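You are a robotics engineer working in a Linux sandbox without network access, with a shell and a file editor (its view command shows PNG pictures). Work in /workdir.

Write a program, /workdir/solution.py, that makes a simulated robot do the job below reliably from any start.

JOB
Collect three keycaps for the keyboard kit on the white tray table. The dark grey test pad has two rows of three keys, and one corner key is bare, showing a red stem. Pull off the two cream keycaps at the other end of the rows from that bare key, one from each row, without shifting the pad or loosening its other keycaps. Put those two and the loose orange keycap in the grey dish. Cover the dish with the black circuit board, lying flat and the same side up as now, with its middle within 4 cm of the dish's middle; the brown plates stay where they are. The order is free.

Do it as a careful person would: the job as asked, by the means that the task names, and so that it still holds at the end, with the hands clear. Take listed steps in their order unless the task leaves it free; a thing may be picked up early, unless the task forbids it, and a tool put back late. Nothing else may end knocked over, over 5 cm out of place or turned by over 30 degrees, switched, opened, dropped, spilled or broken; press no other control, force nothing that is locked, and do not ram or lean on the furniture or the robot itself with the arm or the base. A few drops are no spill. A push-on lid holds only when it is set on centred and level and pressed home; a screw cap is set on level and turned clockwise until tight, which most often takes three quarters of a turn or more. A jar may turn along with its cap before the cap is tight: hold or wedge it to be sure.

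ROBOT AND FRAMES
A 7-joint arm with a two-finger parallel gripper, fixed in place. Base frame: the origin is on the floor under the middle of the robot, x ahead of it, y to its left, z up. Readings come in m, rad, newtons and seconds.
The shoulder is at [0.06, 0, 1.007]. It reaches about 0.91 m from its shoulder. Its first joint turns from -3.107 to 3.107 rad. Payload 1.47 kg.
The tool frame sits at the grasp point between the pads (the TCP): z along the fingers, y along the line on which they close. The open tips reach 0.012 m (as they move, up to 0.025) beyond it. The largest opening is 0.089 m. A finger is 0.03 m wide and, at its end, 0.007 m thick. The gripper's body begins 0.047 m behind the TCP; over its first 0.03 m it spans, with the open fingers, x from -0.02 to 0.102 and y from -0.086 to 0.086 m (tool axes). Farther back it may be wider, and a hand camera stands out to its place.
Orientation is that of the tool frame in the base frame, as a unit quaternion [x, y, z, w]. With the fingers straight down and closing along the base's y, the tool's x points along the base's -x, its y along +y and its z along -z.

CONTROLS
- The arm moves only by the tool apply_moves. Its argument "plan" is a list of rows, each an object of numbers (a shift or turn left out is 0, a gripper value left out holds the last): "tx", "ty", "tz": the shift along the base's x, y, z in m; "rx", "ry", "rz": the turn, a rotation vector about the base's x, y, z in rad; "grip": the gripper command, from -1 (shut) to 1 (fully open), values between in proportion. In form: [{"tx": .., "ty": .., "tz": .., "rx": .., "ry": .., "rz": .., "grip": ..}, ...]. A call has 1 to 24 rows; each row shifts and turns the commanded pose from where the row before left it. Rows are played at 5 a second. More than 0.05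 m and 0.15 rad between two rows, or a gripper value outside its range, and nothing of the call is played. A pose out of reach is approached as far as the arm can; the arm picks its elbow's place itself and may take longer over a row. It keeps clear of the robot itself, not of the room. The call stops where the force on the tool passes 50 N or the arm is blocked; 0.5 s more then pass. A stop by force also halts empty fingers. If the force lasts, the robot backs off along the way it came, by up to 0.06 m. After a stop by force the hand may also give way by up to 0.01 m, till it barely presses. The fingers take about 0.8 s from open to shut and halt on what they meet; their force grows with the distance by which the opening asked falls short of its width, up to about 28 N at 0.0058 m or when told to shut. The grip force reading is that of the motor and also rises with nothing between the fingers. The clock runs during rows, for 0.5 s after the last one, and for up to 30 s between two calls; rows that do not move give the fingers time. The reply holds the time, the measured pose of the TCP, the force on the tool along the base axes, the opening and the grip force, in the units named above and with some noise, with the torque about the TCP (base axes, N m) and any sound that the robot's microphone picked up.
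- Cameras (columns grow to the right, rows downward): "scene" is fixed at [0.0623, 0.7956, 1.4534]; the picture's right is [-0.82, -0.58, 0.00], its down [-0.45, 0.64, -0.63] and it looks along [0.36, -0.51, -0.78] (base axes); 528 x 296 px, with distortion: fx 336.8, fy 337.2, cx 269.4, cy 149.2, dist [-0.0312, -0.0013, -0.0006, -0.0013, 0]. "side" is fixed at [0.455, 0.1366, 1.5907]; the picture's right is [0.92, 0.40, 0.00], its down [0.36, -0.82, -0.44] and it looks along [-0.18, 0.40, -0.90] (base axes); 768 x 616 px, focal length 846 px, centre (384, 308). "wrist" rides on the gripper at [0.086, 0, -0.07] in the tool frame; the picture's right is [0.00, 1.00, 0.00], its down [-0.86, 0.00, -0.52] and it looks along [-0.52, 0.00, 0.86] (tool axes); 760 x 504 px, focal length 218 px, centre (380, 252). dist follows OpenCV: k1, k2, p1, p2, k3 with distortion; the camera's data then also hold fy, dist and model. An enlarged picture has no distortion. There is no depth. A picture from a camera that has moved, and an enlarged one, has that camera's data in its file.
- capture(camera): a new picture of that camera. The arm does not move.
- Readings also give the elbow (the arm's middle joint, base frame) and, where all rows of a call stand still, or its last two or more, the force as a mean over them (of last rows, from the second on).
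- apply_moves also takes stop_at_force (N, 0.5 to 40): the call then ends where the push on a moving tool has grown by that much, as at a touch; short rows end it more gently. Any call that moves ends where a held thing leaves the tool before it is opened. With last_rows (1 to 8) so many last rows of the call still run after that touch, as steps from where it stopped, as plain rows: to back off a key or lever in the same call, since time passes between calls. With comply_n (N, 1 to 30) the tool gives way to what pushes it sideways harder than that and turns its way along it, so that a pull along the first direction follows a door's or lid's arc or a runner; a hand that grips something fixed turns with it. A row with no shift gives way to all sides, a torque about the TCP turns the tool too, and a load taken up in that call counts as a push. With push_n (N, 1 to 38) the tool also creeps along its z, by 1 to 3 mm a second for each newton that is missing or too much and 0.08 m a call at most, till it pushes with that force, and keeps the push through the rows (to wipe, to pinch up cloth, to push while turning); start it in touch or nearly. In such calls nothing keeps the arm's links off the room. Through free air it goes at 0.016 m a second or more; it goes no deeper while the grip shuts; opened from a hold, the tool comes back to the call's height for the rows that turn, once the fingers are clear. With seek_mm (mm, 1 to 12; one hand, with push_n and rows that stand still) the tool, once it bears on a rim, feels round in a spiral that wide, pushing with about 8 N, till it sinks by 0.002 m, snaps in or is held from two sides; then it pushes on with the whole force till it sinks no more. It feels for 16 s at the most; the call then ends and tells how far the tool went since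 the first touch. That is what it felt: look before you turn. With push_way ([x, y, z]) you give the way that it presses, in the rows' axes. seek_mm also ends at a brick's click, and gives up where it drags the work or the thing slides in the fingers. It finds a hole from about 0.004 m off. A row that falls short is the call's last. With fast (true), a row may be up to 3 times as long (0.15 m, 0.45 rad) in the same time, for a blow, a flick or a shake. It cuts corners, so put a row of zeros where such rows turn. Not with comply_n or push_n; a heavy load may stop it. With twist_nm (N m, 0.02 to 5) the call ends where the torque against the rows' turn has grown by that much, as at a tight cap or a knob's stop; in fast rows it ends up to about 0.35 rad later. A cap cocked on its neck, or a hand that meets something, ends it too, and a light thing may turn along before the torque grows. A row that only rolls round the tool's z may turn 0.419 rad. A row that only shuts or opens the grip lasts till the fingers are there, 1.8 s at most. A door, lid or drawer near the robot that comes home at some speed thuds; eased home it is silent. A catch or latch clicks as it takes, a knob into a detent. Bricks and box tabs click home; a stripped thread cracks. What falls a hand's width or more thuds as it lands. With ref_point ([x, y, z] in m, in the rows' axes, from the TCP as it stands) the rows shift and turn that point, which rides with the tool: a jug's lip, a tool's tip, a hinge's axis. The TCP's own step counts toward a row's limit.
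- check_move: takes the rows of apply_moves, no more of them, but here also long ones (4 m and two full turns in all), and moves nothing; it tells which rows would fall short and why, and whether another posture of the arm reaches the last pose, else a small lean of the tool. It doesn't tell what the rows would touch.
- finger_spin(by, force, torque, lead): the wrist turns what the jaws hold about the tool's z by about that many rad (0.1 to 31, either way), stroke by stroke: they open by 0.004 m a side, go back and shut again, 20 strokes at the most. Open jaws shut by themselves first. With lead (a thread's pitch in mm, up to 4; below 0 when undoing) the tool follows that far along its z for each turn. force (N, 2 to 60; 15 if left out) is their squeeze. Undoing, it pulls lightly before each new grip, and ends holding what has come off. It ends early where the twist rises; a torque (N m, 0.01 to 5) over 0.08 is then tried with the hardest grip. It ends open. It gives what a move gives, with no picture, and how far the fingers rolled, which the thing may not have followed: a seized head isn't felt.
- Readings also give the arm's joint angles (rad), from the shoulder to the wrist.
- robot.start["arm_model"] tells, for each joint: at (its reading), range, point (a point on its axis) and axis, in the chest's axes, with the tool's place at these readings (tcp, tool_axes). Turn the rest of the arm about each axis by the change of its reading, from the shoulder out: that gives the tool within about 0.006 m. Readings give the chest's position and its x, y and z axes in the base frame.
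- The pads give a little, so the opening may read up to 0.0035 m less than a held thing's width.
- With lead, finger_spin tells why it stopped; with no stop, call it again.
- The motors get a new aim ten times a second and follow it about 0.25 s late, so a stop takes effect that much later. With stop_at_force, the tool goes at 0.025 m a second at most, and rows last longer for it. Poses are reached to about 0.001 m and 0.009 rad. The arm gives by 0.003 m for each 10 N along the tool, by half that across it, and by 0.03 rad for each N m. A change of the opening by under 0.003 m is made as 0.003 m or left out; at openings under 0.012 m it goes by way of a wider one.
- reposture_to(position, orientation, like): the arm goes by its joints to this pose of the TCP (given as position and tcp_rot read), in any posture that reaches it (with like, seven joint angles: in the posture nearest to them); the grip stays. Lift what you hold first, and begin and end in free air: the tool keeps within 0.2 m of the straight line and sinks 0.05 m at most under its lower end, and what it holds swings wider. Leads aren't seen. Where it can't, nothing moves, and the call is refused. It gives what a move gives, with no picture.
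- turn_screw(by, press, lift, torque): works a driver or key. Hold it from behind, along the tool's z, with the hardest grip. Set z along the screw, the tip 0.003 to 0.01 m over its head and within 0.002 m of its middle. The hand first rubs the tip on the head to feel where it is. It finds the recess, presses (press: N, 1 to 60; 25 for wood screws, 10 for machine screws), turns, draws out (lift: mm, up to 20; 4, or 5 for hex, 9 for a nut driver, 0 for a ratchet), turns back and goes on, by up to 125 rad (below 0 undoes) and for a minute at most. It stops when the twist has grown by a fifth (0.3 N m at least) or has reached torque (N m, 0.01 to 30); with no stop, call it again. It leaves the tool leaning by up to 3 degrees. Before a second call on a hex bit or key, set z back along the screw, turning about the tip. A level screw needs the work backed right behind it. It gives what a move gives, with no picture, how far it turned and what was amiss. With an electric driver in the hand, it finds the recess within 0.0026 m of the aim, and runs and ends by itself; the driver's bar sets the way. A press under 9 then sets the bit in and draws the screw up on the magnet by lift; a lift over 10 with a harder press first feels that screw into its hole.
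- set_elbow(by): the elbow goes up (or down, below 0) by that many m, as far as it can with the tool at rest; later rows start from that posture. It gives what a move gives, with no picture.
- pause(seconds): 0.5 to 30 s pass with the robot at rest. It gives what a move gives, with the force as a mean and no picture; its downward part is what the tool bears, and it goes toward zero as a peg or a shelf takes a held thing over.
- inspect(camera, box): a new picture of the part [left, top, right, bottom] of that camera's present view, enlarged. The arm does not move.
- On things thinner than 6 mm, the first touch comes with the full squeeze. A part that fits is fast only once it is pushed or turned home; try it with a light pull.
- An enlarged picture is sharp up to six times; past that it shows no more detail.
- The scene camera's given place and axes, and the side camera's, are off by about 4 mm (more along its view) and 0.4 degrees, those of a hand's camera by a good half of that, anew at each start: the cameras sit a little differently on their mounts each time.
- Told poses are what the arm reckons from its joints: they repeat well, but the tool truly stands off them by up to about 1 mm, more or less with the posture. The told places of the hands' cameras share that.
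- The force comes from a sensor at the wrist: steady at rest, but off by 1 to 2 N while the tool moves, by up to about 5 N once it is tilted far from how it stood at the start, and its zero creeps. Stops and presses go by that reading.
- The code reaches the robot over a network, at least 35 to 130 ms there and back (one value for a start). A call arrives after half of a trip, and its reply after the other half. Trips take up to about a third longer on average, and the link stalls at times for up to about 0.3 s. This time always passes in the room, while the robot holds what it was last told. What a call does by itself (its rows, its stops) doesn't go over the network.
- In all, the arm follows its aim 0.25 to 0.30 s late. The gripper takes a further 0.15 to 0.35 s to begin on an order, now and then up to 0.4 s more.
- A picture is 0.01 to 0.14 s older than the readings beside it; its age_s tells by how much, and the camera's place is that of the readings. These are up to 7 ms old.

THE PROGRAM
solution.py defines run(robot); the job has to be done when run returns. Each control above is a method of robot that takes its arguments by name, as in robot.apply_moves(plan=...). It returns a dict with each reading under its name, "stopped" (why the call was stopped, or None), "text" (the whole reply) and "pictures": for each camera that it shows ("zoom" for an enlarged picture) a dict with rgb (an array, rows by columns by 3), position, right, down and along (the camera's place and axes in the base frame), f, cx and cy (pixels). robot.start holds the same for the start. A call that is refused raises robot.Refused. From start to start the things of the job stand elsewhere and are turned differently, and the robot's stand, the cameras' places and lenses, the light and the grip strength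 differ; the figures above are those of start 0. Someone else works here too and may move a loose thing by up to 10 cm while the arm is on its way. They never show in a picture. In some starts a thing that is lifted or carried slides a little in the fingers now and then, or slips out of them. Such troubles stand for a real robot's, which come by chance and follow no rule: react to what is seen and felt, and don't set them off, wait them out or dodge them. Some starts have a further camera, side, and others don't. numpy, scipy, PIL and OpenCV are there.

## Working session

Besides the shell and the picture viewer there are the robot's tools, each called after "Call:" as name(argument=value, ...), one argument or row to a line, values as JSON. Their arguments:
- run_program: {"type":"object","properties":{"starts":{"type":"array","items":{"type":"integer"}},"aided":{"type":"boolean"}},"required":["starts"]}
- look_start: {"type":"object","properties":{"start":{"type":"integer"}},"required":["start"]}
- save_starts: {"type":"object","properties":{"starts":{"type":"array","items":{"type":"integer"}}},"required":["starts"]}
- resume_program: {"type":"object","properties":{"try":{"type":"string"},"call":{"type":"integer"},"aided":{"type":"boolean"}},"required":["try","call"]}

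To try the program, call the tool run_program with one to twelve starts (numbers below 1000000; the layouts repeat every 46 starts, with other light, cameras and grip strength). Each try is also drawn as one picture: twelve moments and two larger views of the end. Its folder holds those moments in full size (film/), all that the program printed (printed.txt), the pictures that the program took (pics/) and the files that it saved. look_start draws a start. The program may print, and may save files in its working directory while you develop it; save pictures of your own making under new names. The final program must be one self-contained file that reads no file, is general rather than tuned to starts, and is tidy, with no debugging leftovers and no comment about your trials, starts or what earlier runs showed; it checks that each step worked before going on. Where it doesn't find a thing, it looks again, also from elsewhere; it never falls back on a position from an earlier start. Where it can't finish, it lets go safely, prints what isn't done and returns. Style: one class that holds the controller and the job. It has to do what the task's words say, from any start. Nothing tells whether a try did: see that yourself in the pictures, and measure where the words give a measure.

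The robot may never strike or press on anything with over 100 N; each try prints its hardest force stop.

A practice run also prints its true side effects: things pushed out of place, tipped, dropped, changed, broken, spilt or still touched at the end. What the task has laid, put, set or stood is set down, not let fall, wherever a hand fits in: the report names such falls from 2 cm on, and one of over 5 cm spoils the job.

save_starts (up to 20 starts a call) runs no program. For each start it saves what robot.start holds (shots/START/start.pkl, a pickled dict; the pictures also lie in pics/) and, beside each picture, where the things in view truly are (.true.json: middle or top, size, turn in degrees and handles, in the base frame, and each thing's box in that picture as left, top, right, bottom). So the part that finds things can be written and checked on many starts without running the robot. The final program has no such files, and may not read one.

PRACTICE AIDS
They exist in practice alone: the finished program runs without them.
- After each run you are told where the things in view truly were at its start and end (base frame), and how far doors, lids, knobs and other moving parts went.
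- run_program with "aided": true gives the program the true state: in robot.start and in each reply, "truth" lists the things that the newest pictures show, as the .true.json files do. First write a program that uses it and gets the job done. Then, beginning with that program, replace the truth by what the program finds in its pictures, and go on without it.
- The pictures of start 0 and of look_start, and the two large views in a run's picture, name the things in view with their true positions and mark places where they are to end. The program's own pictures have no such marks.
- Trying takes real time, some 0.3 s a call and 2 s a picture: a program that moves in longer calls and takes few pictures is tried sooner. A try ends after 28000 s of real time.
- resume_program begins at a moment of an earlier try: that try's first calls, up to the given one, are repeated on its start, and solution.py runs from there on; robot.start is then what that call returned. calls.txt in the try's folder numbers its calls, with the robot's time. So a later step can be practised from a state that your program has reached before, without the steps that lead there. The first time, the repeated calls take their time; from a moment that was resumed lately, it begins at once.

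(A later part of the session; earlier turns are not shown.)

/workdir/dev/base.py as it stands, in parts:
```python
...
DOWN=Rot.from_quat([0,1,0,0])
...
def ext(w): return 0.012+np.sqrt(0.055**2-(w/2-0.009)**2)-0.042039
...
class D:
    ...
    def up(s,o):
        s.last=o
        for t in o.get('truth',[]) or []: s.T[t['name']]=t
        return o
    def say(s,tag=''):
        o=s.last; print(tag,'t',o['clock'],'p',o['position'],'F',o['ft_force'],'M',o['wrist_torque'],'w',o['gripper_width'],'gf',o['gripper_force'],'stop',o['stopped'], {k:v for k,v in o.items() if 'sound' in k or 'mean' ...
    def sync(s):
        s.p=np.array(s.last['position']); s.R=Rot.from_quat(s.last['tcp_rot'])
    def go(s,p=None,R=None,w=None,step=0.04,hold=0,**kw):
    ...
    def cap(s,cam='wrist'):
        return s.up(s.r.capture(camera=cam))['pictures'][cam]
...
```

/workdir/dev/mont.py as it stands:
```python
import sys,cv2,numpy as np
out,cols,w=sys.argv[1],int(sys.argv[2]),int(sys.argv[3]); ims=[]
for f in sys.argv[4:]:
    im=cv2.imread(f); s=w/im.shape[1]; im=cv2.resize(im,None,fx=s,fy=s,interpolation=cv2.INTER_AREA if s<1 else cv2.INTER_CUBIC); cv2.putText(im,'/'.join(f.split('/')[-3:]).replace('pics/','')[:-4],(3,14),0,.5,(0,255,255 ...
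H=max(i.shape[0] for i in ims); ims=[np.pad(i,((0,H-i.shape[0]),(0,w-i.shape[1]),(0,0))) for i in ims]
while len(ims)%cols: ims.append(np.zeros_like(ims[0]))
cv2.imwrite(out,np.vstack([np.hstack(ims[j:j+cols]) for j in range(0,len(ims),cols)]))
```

View /workdir/dev/m.png

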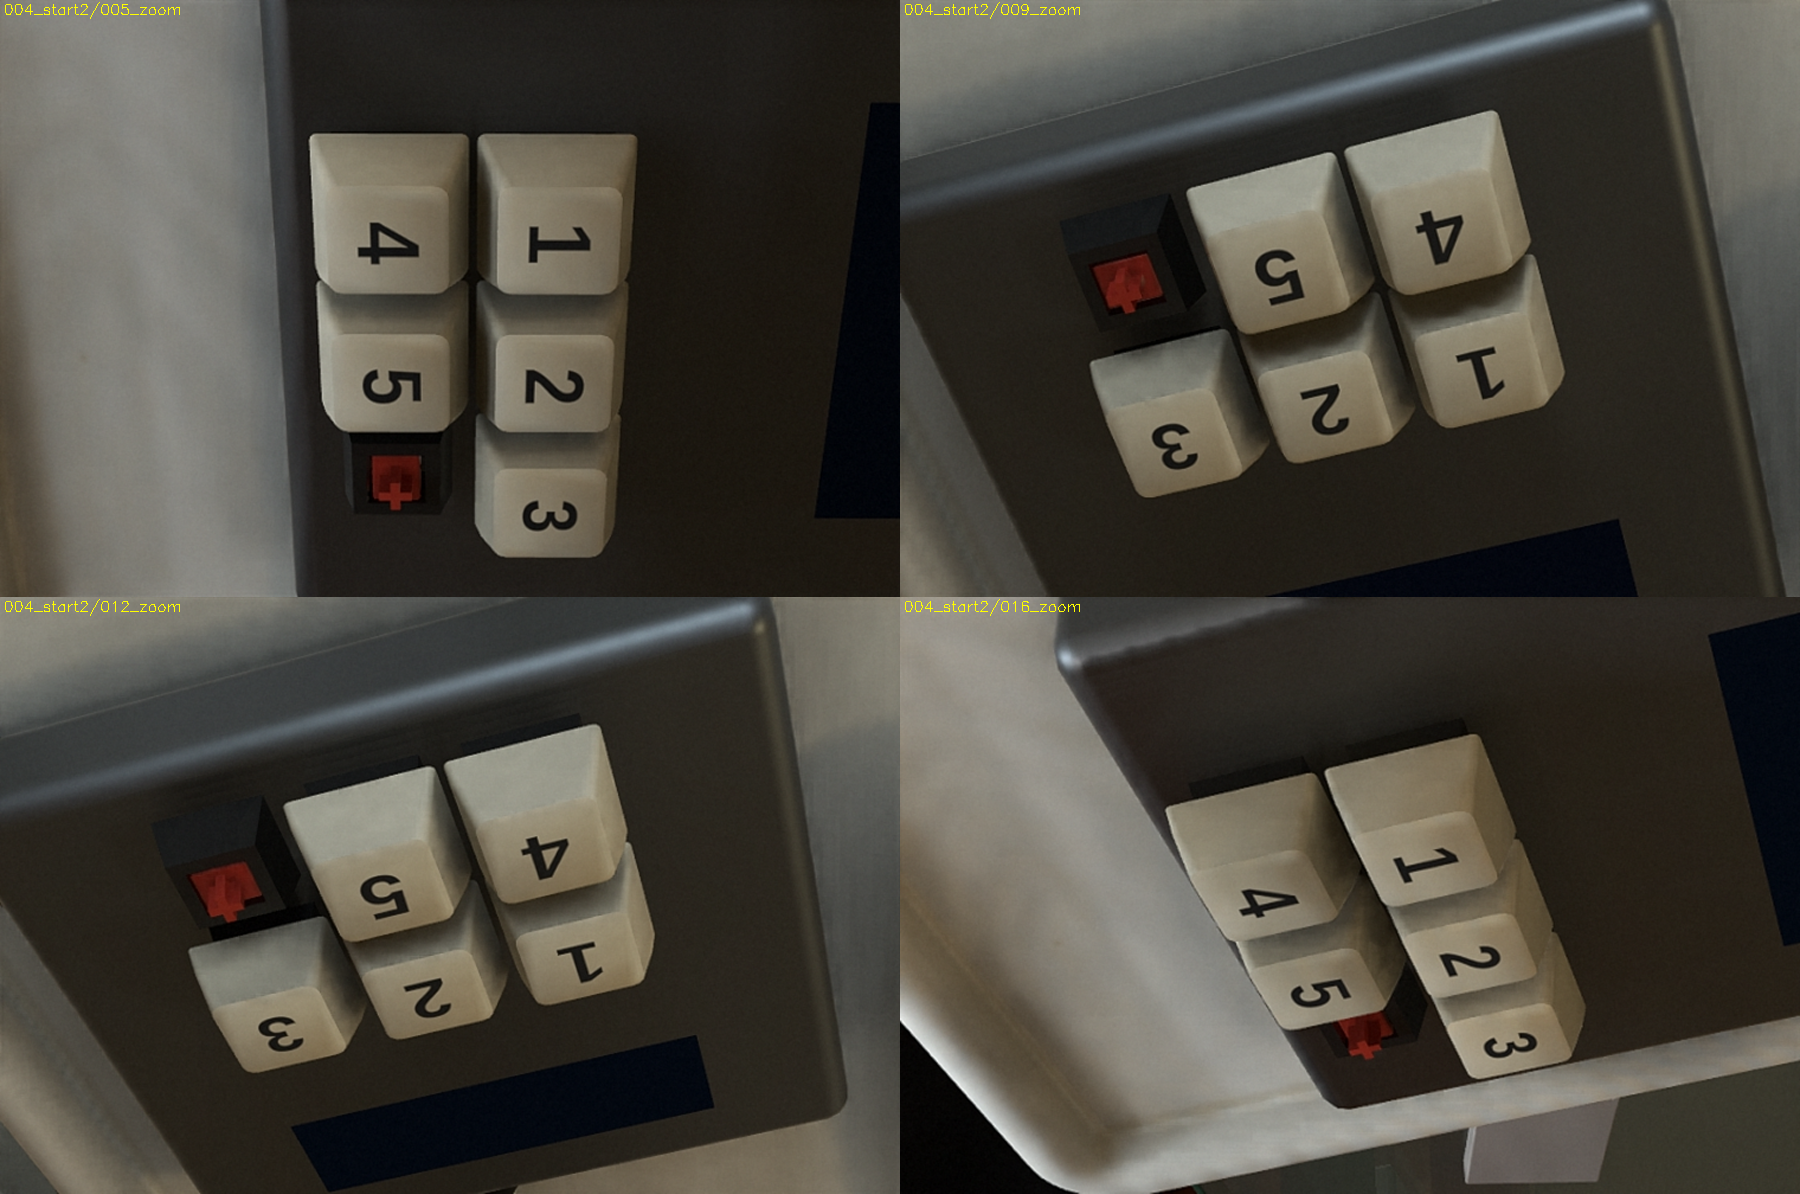

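View /workdir/dev/m2.png

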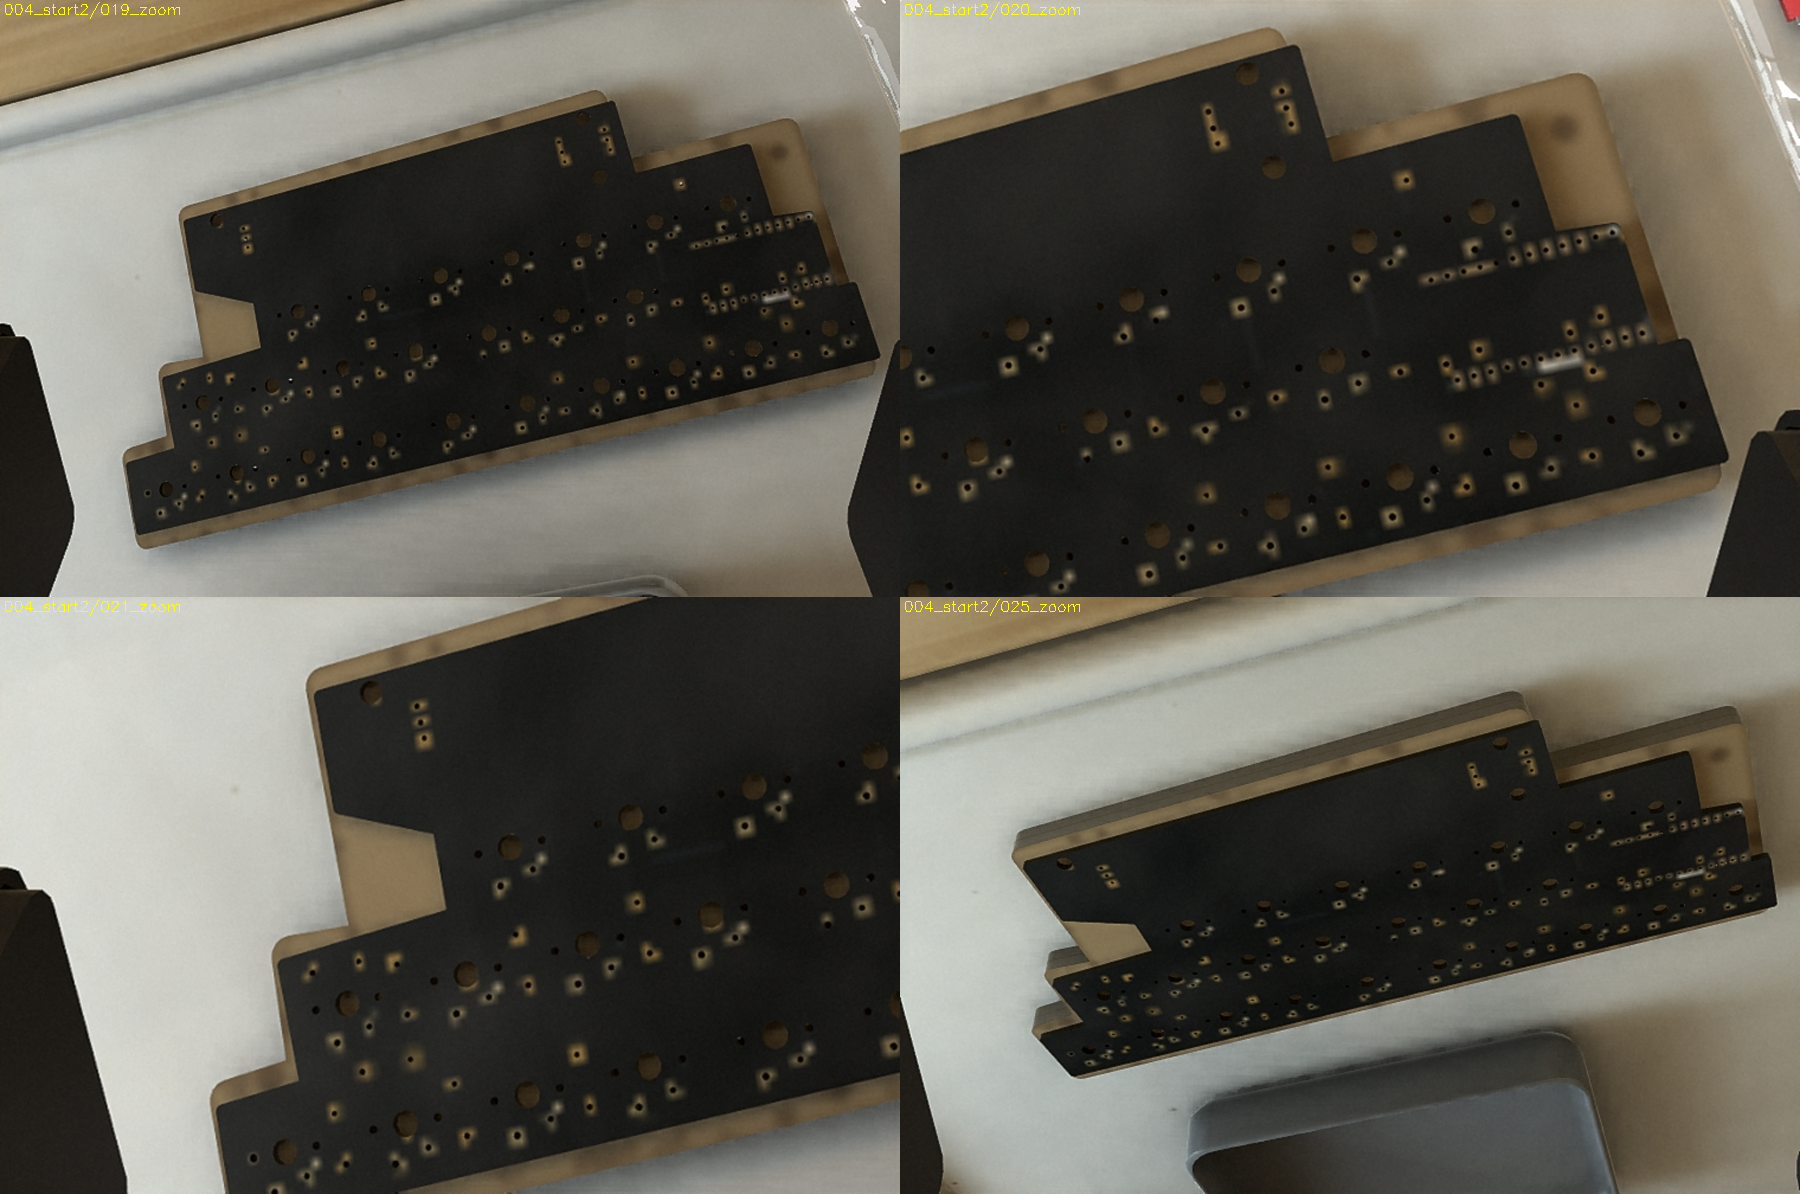

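View /workdir/dev/m3.png

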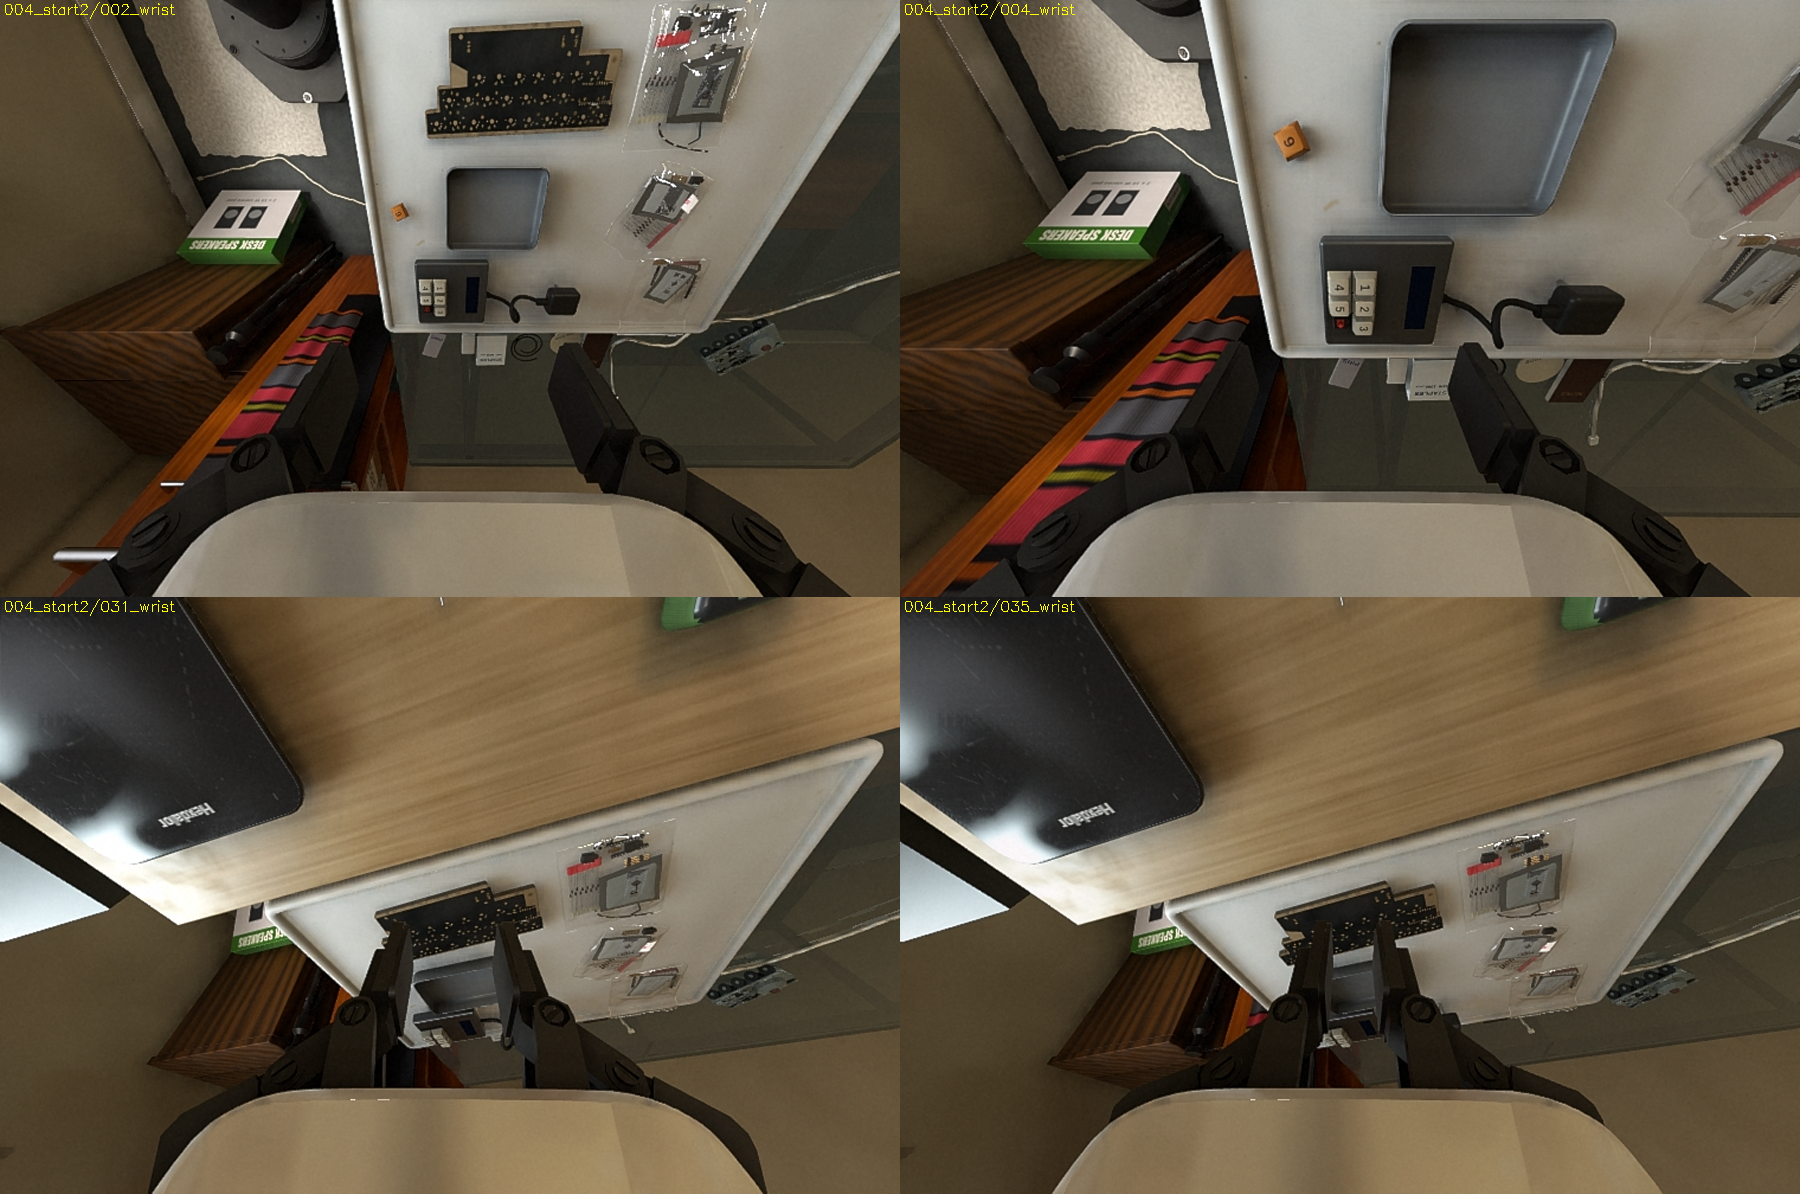

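```bash
cd /workdir; cat dev/base.py > solution.py; cat >> solution.py <<'EOF'
def tr(d,*names):
    d.cap()
    for t in d.last['truth']:
        if any(n in t['name'] for n in names): print('    ',t['name'],t.get('centre'),t.get('yaw'),t.get('tilt'),t.get('now'))
def run(robot):
    d=D(robot)
    d.go([0.42,0.45,1.0],DOWN)
    # finger pictures over bare tray and tip reach by touch
    d.go([0.48,0.62,0.90],DOWN)
    d.go([0.42,0.615,0.80],DOWN,w=0.04,hold=2)
    c=d.cap(); d.up(robot.inspect(camera='wrist',box=[290,250,470,370]))
    d.go(w=0.015,hold=2); d.up(robot.inspect(camera='wrist',box=[290,250,470,370]))
    for w in [0.015,0.04,0.06,0.0888]:
        d.go([0.42,0.615,0.74+ext(w)+0.006],DOWN,w=w,hold=2); d.say('above')
        d.go(d.p-[0,0,0.012],stop_at_force=2,step=0.001); d.say('touch'); print(d.last['text'].split('\n')[0:1])
        d.up(robot.pause(seconds=0.5)); d.say('rest'); print('  tip z',d.last['position'][2]-ext(d.last['gripper_width']))
        d.go(d.p+[0,0,0.02])
    d.sync(); d.go([0.42,0.6,0.86],DOWN,w=0.05)
    k=(np.array(d.T['keycap four']['centre'])+d.T['keycap one']['centre'])/2
    g=k+[-0.007,0,0]
    d.go([g[0],g[1],0.83],DOWN,hold=1); d.sync(); d.say()
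    z=0.7585+ext(0.037)
    d.go([g[0],g[1],z+0.02],DOWN)
    d.go([g[0],g[1],z],DOWN,stop_at_force=3); d.say('down')
    d.up(robot.inspect(camera='wrist',box=[290,220,470,340]))
    for w in [0.042,0.038,0.034,0.03]:
        d.go(w=w,hold=2); d.say(w)
    d.up(robot.inspect(camera='wrist',box=[290,220,470,340]))
    for i in range(10):
        d.go(d.p+[0,0,0.001],hold=2); d.say('pull')
        if i in (2,5,9): tr(d,'key'); d.up(robot.inspect(camera='wrist',box=[290,220,470,340]))
    d.go(d.p+[0,0,0.03],hold=2); d.say('up'); tr(d,'key')
    d.up(robot.inspect(camera='wrist',box=[290,220,470,340]))
EOF
```

```text
(no output)
```

Call:
run_program(
  starts=[2],
  aided=true,
)

```text
start 2: the program ran to its end; ended at 65 s after 52 calls; force stops 0; side effects: key pad was pushed out of place; key pad is still touched; keycap is still touched; keycap is still touched; picture: runs/005_start2/film.png
truly, at the start (base frame, m): keycap four middle [0.501, 0.415, 0.765], turned 0.0 degrees; test dish top [0.405, 0.5, 0.744], turned -90.0 degrees; keycap one middle [0.501, 0.434, 0.765], turned 0.0 degrees; orange keycap middle [0.409, 0.385, 0.744], turned -156.0 degrees; black circuit board middle [0.287, 0.518, 0.747], turned -90.0 degrees; grey test dish middle [0.405, 0.5, 0.749], turned -90.0 degrees; six-key test pad middle [0.52, 0.45, 0.751], turned 0.0 degrees; keycap five middle [0.52, 0.415, 0.765], turned 0.0 degrees; keycap two middle [0.52, 0.434, 0.765], turned 0.0 degrees; test key six middle [0.539, 0.415, 0.762], slid to -0.0 (shut 0.0, open 0.004); keycap three middle [0.539, 0.434, 0.765], turned 0.0 degrees; brown stepped plate middle [0.286, 0.516, 0.744], turned -90.0 degrees; brown stepped plate middle [0.286, 0.516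, 0.741], turned -90.0 degrees; six-key test pad cord middle [0.53, 0.535, 0.766]; six-key test pad plug middle [0.52, 0.6, 0.761], turned 0.0 degrees; flat pin box middle [0.656, 0.418, 0.703], turned -110.0 degrees
truly, at the end (base frame, m): keycap four middle [0.501, 0.415, 0.805], turned 0.0 degrees; test dish top [0.405, 0.5, 0.744], turned -90.0 degrees; keycap one middle [0.501, 0.434, 0.805], turned 0.0 degrees; orange keycap middle [0.409, 0.385, 0.744], turned -156.0 degrees; black circuit board middle [0.287, 0.518, 0.747], turned -90.0 degrees; grey test dish middle [0.405, 0.5, 0.749], turned -90.0 degrees; six-key test pad middle [0.519, 0.449, 0.787], turned 0.0 degrees; keycap five middle [0.52, 0.415, 0.802], turned 0.0 degrees; keycap two middle [0.52, 0.434, 0.801], turned 0.0 degrees; keycap three middle [0.539, 0.434, 0.8], turned 0.0 degrees; test key six middle [0.539, 0.415, 0.796], slid to -0.0 (shut 0.0, open 0.004); six-key test pad cord middle [0.529, 0.539, 0.792]; six-key test pad plug middle [0.518, 0.591, 0.759], turned 1.0 degrees; flat pin box middle [0.656, 0.418, 0.703], turned -110.0 degrees; white eraser middle [0.65, 0.481, 0.706], turned -90.0 degrees; small white carton middle [0.656, 0.522, 0.711], turned -88.0 degrees
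truly, parts that move: test key six slides from 0 (shut) to 4 (open) mm: -0 at the start, -0 to -0 on the way, -0 at the end
.9 stop None {'mean force': [0.05, 0.43, -2.68]}
pull t 57.6 p [0.4941, 0.4245, 0.7871] F [-0.2, 0.2, -3.5] M [-0.1, 0.06, -0.01] w 0.0365 gf 15.6 stop None {'mean force': [-0.1, 0.3, -3.39]}
     keycap four [0.501, 0.415, 0.771] 0.0 3 None
     keycap one [0.501, 0.434, 0.771] 0.0 4 None
     orange keycap [0.409, 0.385, 0.744] -156.0 0 None
     six-key test pad [0.52, 0.449, 0.755] 0.0 3 None
     keycap five [0.52, 0.415, 0.77] 0.0 3 None
     keycap two [0.52, 0.434, 0.769] 0.0 3 None
     keycap three [0.539, 0.434, 0.769] 0.0 3 None
     test key six [0.539, 0.415, 0.766] None None -0.0
     six-key test pad cord [0.529, 0.535, 0.766] None None None
     six-key test pad plug [0.52, 0.599, 0.761] 0.0 1 None
pull t 59.1 p [0.4939, 0.4245, 0.788] F [-0.1, 0.2, -3.5] M [-0.1, 0.07, 0.0] w 0.0365 gf 15.4 stop None {'mean force': [-0.15, 0.2, -3.52]}
pull t 60.3 p [0.4943, 0.4245, 0.7891] F [0.2, 0.3, -3.3] M [-0.12, 0.11, 0.0] w 0.0365 gf 15.6 stop None {'mean force': [0.24, 0.34, -3.28]}
pull t 61.6 p [0.494, 0.4246, 0.7901] F [0.2, 0.3, -3.6] M [-0.13, 0.11, 0.0] w 0.0365 gf 15.3 stop None {'mean force': [0.28, 0.24, -3.46]}
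pull t 62.8 p [0.4941, 0.4242, 0.7906] F [0.5, 0.6, -3.3] M [-0.17, 0.16, 0.0] w 0.0365 gf 15.0 stop None {'mean force': [0.42, 0.61, -3.29]}
     keycap four [0.501, 0.414, 0.775] 0.0 5 None
     keycap one [0.501, 0.433, 0.775] 0.0 3 None
     orange keycap [0.409, 0.385, 0.744] -156.0 0 None
     six-key test pad [0.519, 0.449, 0.757] 0.0 5 None
     keycap five [0.52, 0.414, 0.772] 0.0 5 None
     keycap two [0.52, 0.433, 0.771] 0.0 5 None
     keycap three [0.539, 0.433, 0.77] 0.0 5 None
     test key six [0.538, 0.414, 0.766] None None -0.0
     six-key test pad cord [0.529, 0.536, 0.768] None None None
     six-key test pad plug [0.52, 0.6, 0.761] 0.0 2 None
up t 64.3 p [0.4942, 0.4246, 0.8211] F [0.4, 0.5, -3.9] M [-0.17, 0.15, 0.01] w 0.0365 gf 14.9 stop None {'mean force': [-0.15, 0.29, -3.12]}
     keycap four [0.501, 0.415, 0.805] 0.0 4 None
     keycap one [0.501, 0.434, 0.805] 0.0 2 None
     orange keycap [0.409, 0.385, 0.744] -156.0 0 None
     six-key test pad [0.519, 0.449, 0.787] 0.0 5 None
     keycap five [0.52, 0.415, 0.802] 0.0 5 None
     keycap two [0.52, 0.434, 0.801] 0.0 5 None
     keycap three [0.539, 0.434, 0.8] 0.0 5 None
     test key six [0.539, 0.415, 0.797] None None -0.0
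     six-key test pad cord [0.529, 0.539, 0.792] None None None
     six-key test pad plug [0.518, 0.591, 0.759] 1.0 30 None
```

```bash
cd /workdir; head -c 6000 runs/005_start2/printed.txt; ls runs/005_start2/pics | grep png; cat runs/005_start2/calls.txt | tr '\n' ';';  python3 dev/mont.py dev/m.png 3 660 runs/005_start2/pics/*zoom.png
```

```text
above t 8.4 p [0.4048, 0.5706, 0.7966] F [-0.1, 0.0, 0.3] M [0.0, 0.0, 0.0] w 0.0156 gf 0.2 stop None {'mean force': [0.16, 0.14, -0.26]}
touch t 11.7 p [0.404, 0.571, 0.7848] F [-0.2, 0.2, 0.0] M [-0.04, -0.03, 0.0] w 0.0156 gf 0.1 stop None {}
['clock: 11.7']
rest t 12.8 p [0.4041, 0.5709, 0.785] F [-0.2, 0.1, 0.0] M [-0.02, -0.03, 0.0] w 0.0156 gf 0.1 stop None {'mean force': [-0.24, 0.1, 0.02]}
  tip z 0.7600520924673883
above t 15.0 p [0.4042, 0.5704, 0.7953] F [0.1, 0.1, -0.2] M [-0.02, 0.01, -0.01] w 0.0403 gf 0.0 stop None {'mean force': [0.06, 0.08, -0.27]}
touch t 18.2 p [0.4045, 0.571, 0.784] F [0.1, -0.1, 0.4] M [0.01, 0.01, 0.0] w 0.0403 gf 0.0 stop None {}
['clock: 18.2']
rest t 19.3 p [0.4045, 0.571, 0.7842] F [0.3, 0.2, 0.5] M [-0.02, 0.04, 0.0] w 0.0403 gf 0.0 stop None {'mean force': [0.16, 0.05, 0.54]}
  tip z 0.760381061866425
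above t 21.6 p [0.4047, 0.5706, 0.7927] F [0.0, 0.0, 0.3] M [0.0, 0.0, 0.0] w 0.0605 gf 0.0 stop None {'mean force': [0.13, 0.02, 0.03]}
touch t 24.8 p [0.4045, 0.571, 0.781] F [0.2, 0.0, 0.1] M [-0.01, 0.04, 0.0] w 0.0605 gf 0.0 stop None {}
['clock: 24.8']
rest t 25.9 p [0.4045, 0.5711, 0.7813] F [0.2, 0.1, 0.3] M [-0.01, 0.03, 0.01] w 0.0605 gf 0.0 stop None {'mean force': [0.19, 0.02, 0.22]}
  tip z 0.7606099402807425
above t 28.0 p [0.4043, 0.5708, 0.7843] F [0.1, 0.3, -0.1] M [-0.05, 0.02, 0.0] w 0.0888 gf 0.0 stop None {'mean force': [0.1, 0.25, -0.08]}
touch t 31.2 p [0.4042, 0.5707, 0.7724] F [0.4, 0.1, 0.4] M [-0.02, 0.07, 0.0] w 0.0888 gf 0.1 stop None {}
['clock: 31.2']
rest t 32.4 p [0.4042, 0.5708, 0.7727] F [0.5, 0.1, 0.6] M [-0.01, 0.08, 0.0] w 0.0888 gf 0.0 stop None {'mean force': [0.5, 0.06, 0.43]}
  tip z 0.7606457701405559
 t 36.9 p [0.4937, 0.4237, 0.8304] F [-0.4, 0.1, 0.3] M [-0.01, -0.05, 0.0] w 0.0499 gf 0.1 stop None {}
down t 39.4 p [0.4938, 0.4245, 0.7814] F [0.0, -0.1, -0.3] M [0.01, 0.0, 0.01] w 0.0499 gf 0.0 stop None {}
0.042 t 41.2 p [0.4943, 0.4245, 0.7818] F [0.0, 0.0, 0.1] M [0.0, 0.0, 0.0] w 0.042 gf 0.1 stop None {'mean force': [-0.07, 0.03, -0.03]}
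0.038 t 42.4 p [0.4943, 0.4246, 0.7818] F [0.0, 0.1, 0.0] M [-0.01, 0.0, 0.01] w 0.0379 gf 0.0 stop None {'mean force': [-0.08, 0.05, -0.04]}
0.034 t 43.7 p [0.4943, 0.4245, 0.7819] F [-0.1, 0.1, 0.0] M [-0.03, -0.01, 0.0] w 0.0367 gf 7.2 stop None {'mean force': [-0.11, 0.06, 0.01]}
0.03 t 49.7 p [0.4943, 0.4244, 0.7813] F [-0.3, -0.2, -1.1] M [-0.05, 0.03, -0.02] w 0.0365 gf 15.6 stop None {'mean force': [-0.34, -0.27, -0.88]}
pull t 51.1 p [0.4941, 0.4246, 0.7824] F [-0.3, 0.0, -2.3] M [-0.07, 0.0, 0.0] w 0.036 gf 15.0 stop None {'mean force': [-0.1, 0.13, -2.32]}
pull t 52.3 p [0.4941, 0.4246, 0.7825] F [-0.3, 0.0, -2.2] M [-0.06, -0.01, -0.01] w 0.036 gf 14.8 stop None {'mean force': [-0.33, -0.02, -2.26]}
pull t 53.5 p [0.4941, 0.4244, 0.7835] F [0.0, -0.1, -3.1] M [-0.05, 0.08, 0.0] w 0.0365 gf 14.5 stop None {'mean force': [-0.09, -0.08, -3.15]}
     keycap four [0.501, 0.414, 0.768] 0.0 5 None
     keycap one [0.501, 0.434, 0.768] 0.0 6 None
     orange keycap [0.409, 0.385, 0.744] -156.0 0 None
     six-key test pad [0.52, 0.45, 0.753] 0.0 1 None
     keycap five [0.52, 0.415, 0.767] 0.0 1 None
     keycap two [0.52, 0.434, 0.767] 0.0 1 None
     keycap three [0.539, 0.434, 0.766] 0.0 1 None
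     test key six [0.539, 0.415, 0.763] None None -0.0
     six-key test pad cord [0.529, 0.535, 0.766] None None None
     six-key test pad plug [0.52, 0.6, 0.761] 0.0 0 None
pull t 55.1 p [0.4944, 0.4247, 0.7856] F [0.3, 0.5, -2.4] M [-0.04, 0.05, 0.01] w 0.0365 gf 15.0 stop None {'mean force': [0.14, 0.27, -2.56]}
pull t 56.3 p [0.4941, 0.4246, 0.7864] F [0.1, 0.4, -2.8] M [-0.11, 0.08, 0.0] w 0.0365 gf 14.9 stop None {'mean force': [0.05, 0.43, -2.68]}
pull t 57.6 p [0.4941, 0.4245, 0.7871] F [-0.2, 0.2, -3.5] M [-0.1, 0.06, -0.01] w 0.0365 gf 15.6 stop None {'mean force': [-0.1, 0.3, -3.39]}
     keycap four [0.501, 0.415, 0.771] 0.0 3 None
     keycap one [0.501, 0.434, 0.771] 0.0 4 None
     orange keycap [0.409, 0.385, 0.744] -156.0 0 None
     six-key test pad [0.52, 0.449, 0.755] 0.0 3 None
     keycap five [0.52, 0.415, 0.77] 0.0 3 None
     keycap two [0.52, 0.434, 0.769] 0.0 3 None
     keycap three [0.539, 0.434, 0.769] 0.0 3 None
     test key six [0.539, 0.415, 0.766] None None -0.0
     six-key test pad cord [0.529, 0.535, 0.766] None None None
     six-key test pad plug [0.52, 0.599, 0.761] 0.0 1 None
pull t 59.1 p [0.4939, 0.4245, 0.788] F [-0.1, 0.2, -3.5] M [-0.1, 0.07, 0.0] w 0.0365 gf 15.4 stop None {'mean force': [-0.15, 0.2, -3.52]}
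pull t 60.3 p [0.4943, 0.4245, 0.7891] F [0.2, 0.3, -3.3] M [-0.12, 0.11, 0.0] w 0.0365 gf 15.6 stop None {'mean force': [0.24, 0.34, -3.28]}
pull t 61.6 p [0.494, 0.4246, 0.7901] F [0.2, 0.3, -3.6] M [-0.13, 0.11, 0.0] w 0.0365 gf 15.3 stop None {'mean force': [0.28, 0.24, -3.46]}
pull t 62.8 p [0.4941, 0.4242, 0.7906] F [0.5, 0.6, -3.3] M [-0.17, 0.16, 0.0] w 0.0365 gf 15.0 stop None {'mean force': [0.42, 0.61, -3.29]}
     keycap four [0.501, 0.414, 0.775] 0.0 5 None
     keycap one [0.501, 0.433, 0.775] 0.0 3 None
     orange keycap [0.409, 0.385, 0.744] -156.0 0 None
     six-key test pad [0.519, 0.449, 0.757] 0.0 5 None
     keycap five [0.52, 0.414, 0.772] 0.0 5 None
     keycap two [0.52, 0.433, 0.771] 0.0 5 None
     keycap three [0.539, 0.433, 0.77] 0.0 5 None
     test key six [0.538, 0.414, 0.766] None None -0.0
     six-key test pad cord [0.529, 0.536, 0.768] None None None
     six-key test pad plug [0.52, 0.6, 0.761] 0.0 2 None
up t 64.3 p [0.4942, 0.4246, 0.8211] F [0.4, 0.5, -3.9] M [-0.17, 0.15, 0.01] w 0.0365 gf 14.9 stop None {'mean force': [-0.15, 0.29, -3.12]}
     keycap four [0.501, 0.415, 0.805] 0.0 4 None
     keycap one [0.501, 0.434, 0.805] 0.0 2 None
     orange keycap [0.409, 0.385, 0.744] -156.0 0 None
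     six-key test pad [0.519, 0.449, 0.787] 0.0 5 None
     keycap five [0.52, 0.415, 0.802] 0.0 5 None
     keycap two [0.52, 0.434, 0.801] 0.0 5 None
     keycap three [0.539, 0.43000_scene.png
000_side.png
000_wrist.png
004_wrist.png
006_zoom.png
008_zoom.png
034_zoom.png
041_zoom.png
045_wrist.png
046_zoom.png
051_wrist.png
052_zoom.png
058_wrist.png
059_zoom.png
061_wrist.png
062_zoom.png
1 1.4 s apply_moves;2 3.1 s apply_moves;3 4.9 s apply_moves;4 5.0 s capture;5 5.2 s inspect;6 7.0 s apply_moves;7 7.2 s inspect;8 8.4 s apply_moves;9 11.7 s apply_moves;10 12.8 s pause;11 13.8 s apply_moves;12 15.0 s apply_moves;13 18.2 s apply_moves;14 19.3 s pause;15 20.3 s apply_moves;16 21.6 s apply_moves;17 24.8 s apply_moves;18 25.9 s pause;19 26.8 s apply_moves;20 28.0 s apply_moves;21 31.2 s apply_moves;22 32.4 s pause;23 33.4 s apply_moves;24 34.9 s apply_moves;25 36.9 s apply_moves;26 37.8 s apply_moves;27 39.4 s apply_moves;28 39.5 s inspect;29 41.2 s apply_moves;30 42.4 s apply_moves;31 43.7 s apply_moves;32 49.7 s apply_moves;33 49.8 s inspect;34 51.1 s apply_moves;35 52.3 s apply_moves;36 53.5 s apply_moves;37 53.7 s capture;38 53.8 s inspect;39 55.1 s apply_moves;40 56.3 s apply_moves;41 57.6 s apply_moves;42 57.7 s capture;43 57.8 s inspect;44 59.1 s apply_moves;45 60.3 s apply_moves;46 61.6 s apply_moves;47 62.8 s apply_moves;48 62.9 s capture;49 63.1 s inspect;50 64.3 s apply_moves;51 64.5 s capture;52 64.6 s inspect;
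```

View /workdir/dev/m.png

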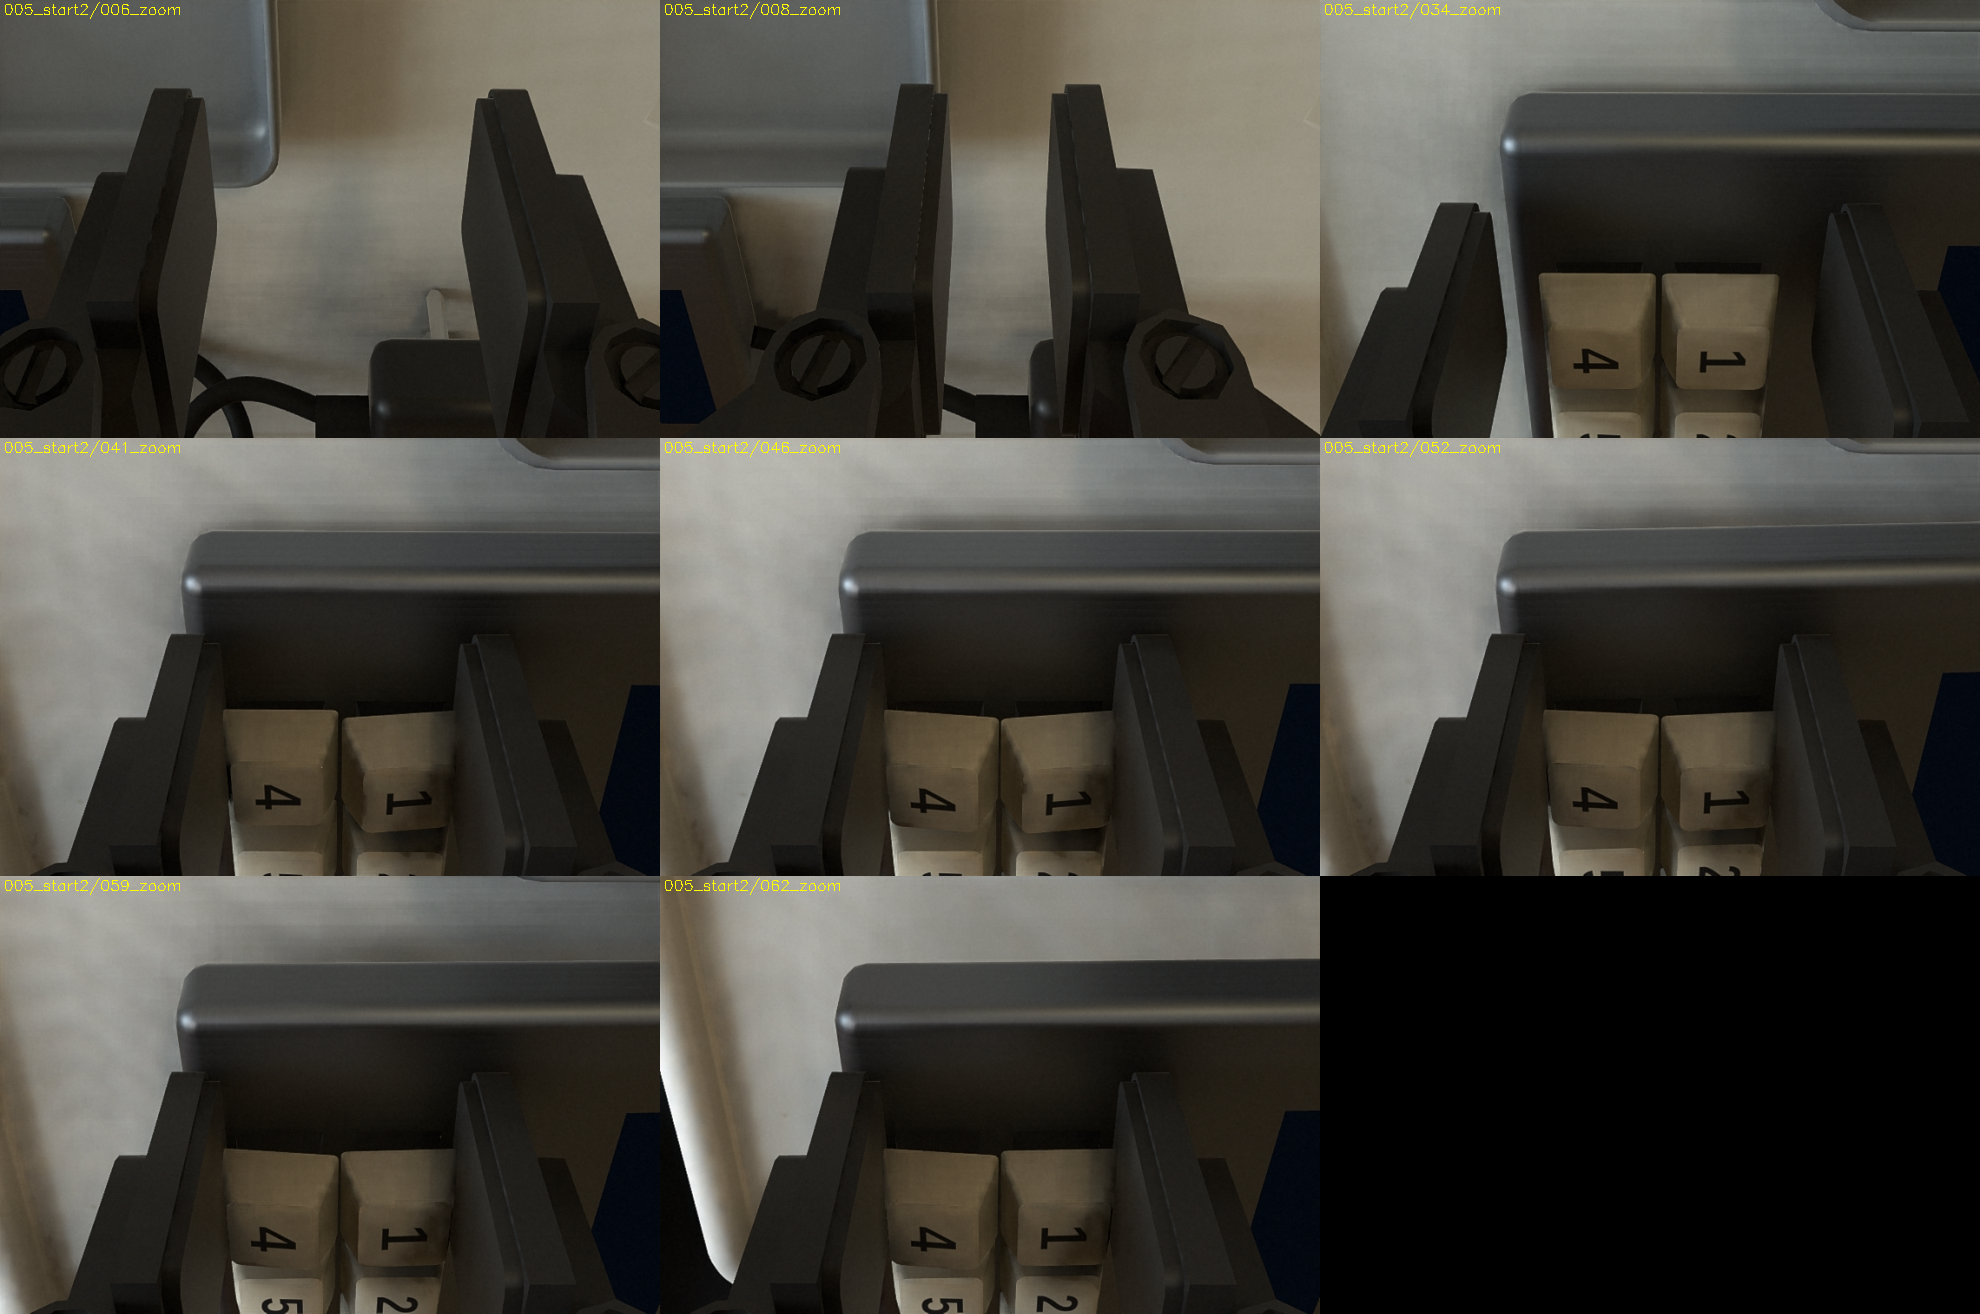

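```bash
cd /workdir; cat >> dev/base.py <<'EOF'
def tr(d,*names):
    d.cap()
    print('     ',' | '.join(f"{t['name'][-8:]} {t.get('centre')} {t.get('yaw')} {t.get('tilt')}" for t in d.last['truth'] if any(t['name'].endswith(n) for n in names)))
KEYS=('four','one','five','two','test pad')
EOF
cat dev/base.py > solution.py; cat >> solution.py <<'EOF'
def run(robot):
    d=D(robot)
    d.go(w=0.042,hold=2); d.say()
    d.go(d.p-[0,0,0.008],stop_at_force=3,step=0.0005); d.say('touch')
    d.up(robot.pause(seconds=0.5)); d.say('rest'); print('  tip z',d.last['position'][2]-ext(d.last['gripper_width']))
    d.sync(); tr(d,*KEYS)
    d.go(w=0.034,hold=2); d.say('grip'); tr(d,*KEYS)
    d.go(w=0.030,hold=2); d.say('grip'); tr(d,*KEYS)
    d.up(robot.inspect(camera='wrist',box=[290,220,470,340]))
    R0=d.R; loc=np.array([0.014,0,ext(0.037)]); F=d.p+R0.apply(loc)
    for a in np.radians(np.arange(2,22,2)):
        R=Rot.from_rotvec([0,-a,0])*R0
        d.go(F+[0.007*np.sin(a),0,0]-R.apply(loc),R,hold=2); d.say('lever %.0f'%np.degrees(a)); tr(d,*KEYS)
        if round(np.degrees(a))%4==0: d.up(robot.inspect(camera='wrist',box=[290,220,470,340]))
    d.go(d.p+[0,0,0.005],hold=2); d.say('up'); tr(d,*KEYS)
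    d.go(d.p+[0,0,0.02],hold=2); d.say('up'); tr(d,*KEYS)
    d.up(robot.inspect(camera='wrist',box=[290,220,470,340]))
EOF
```

```text
(no output)
```

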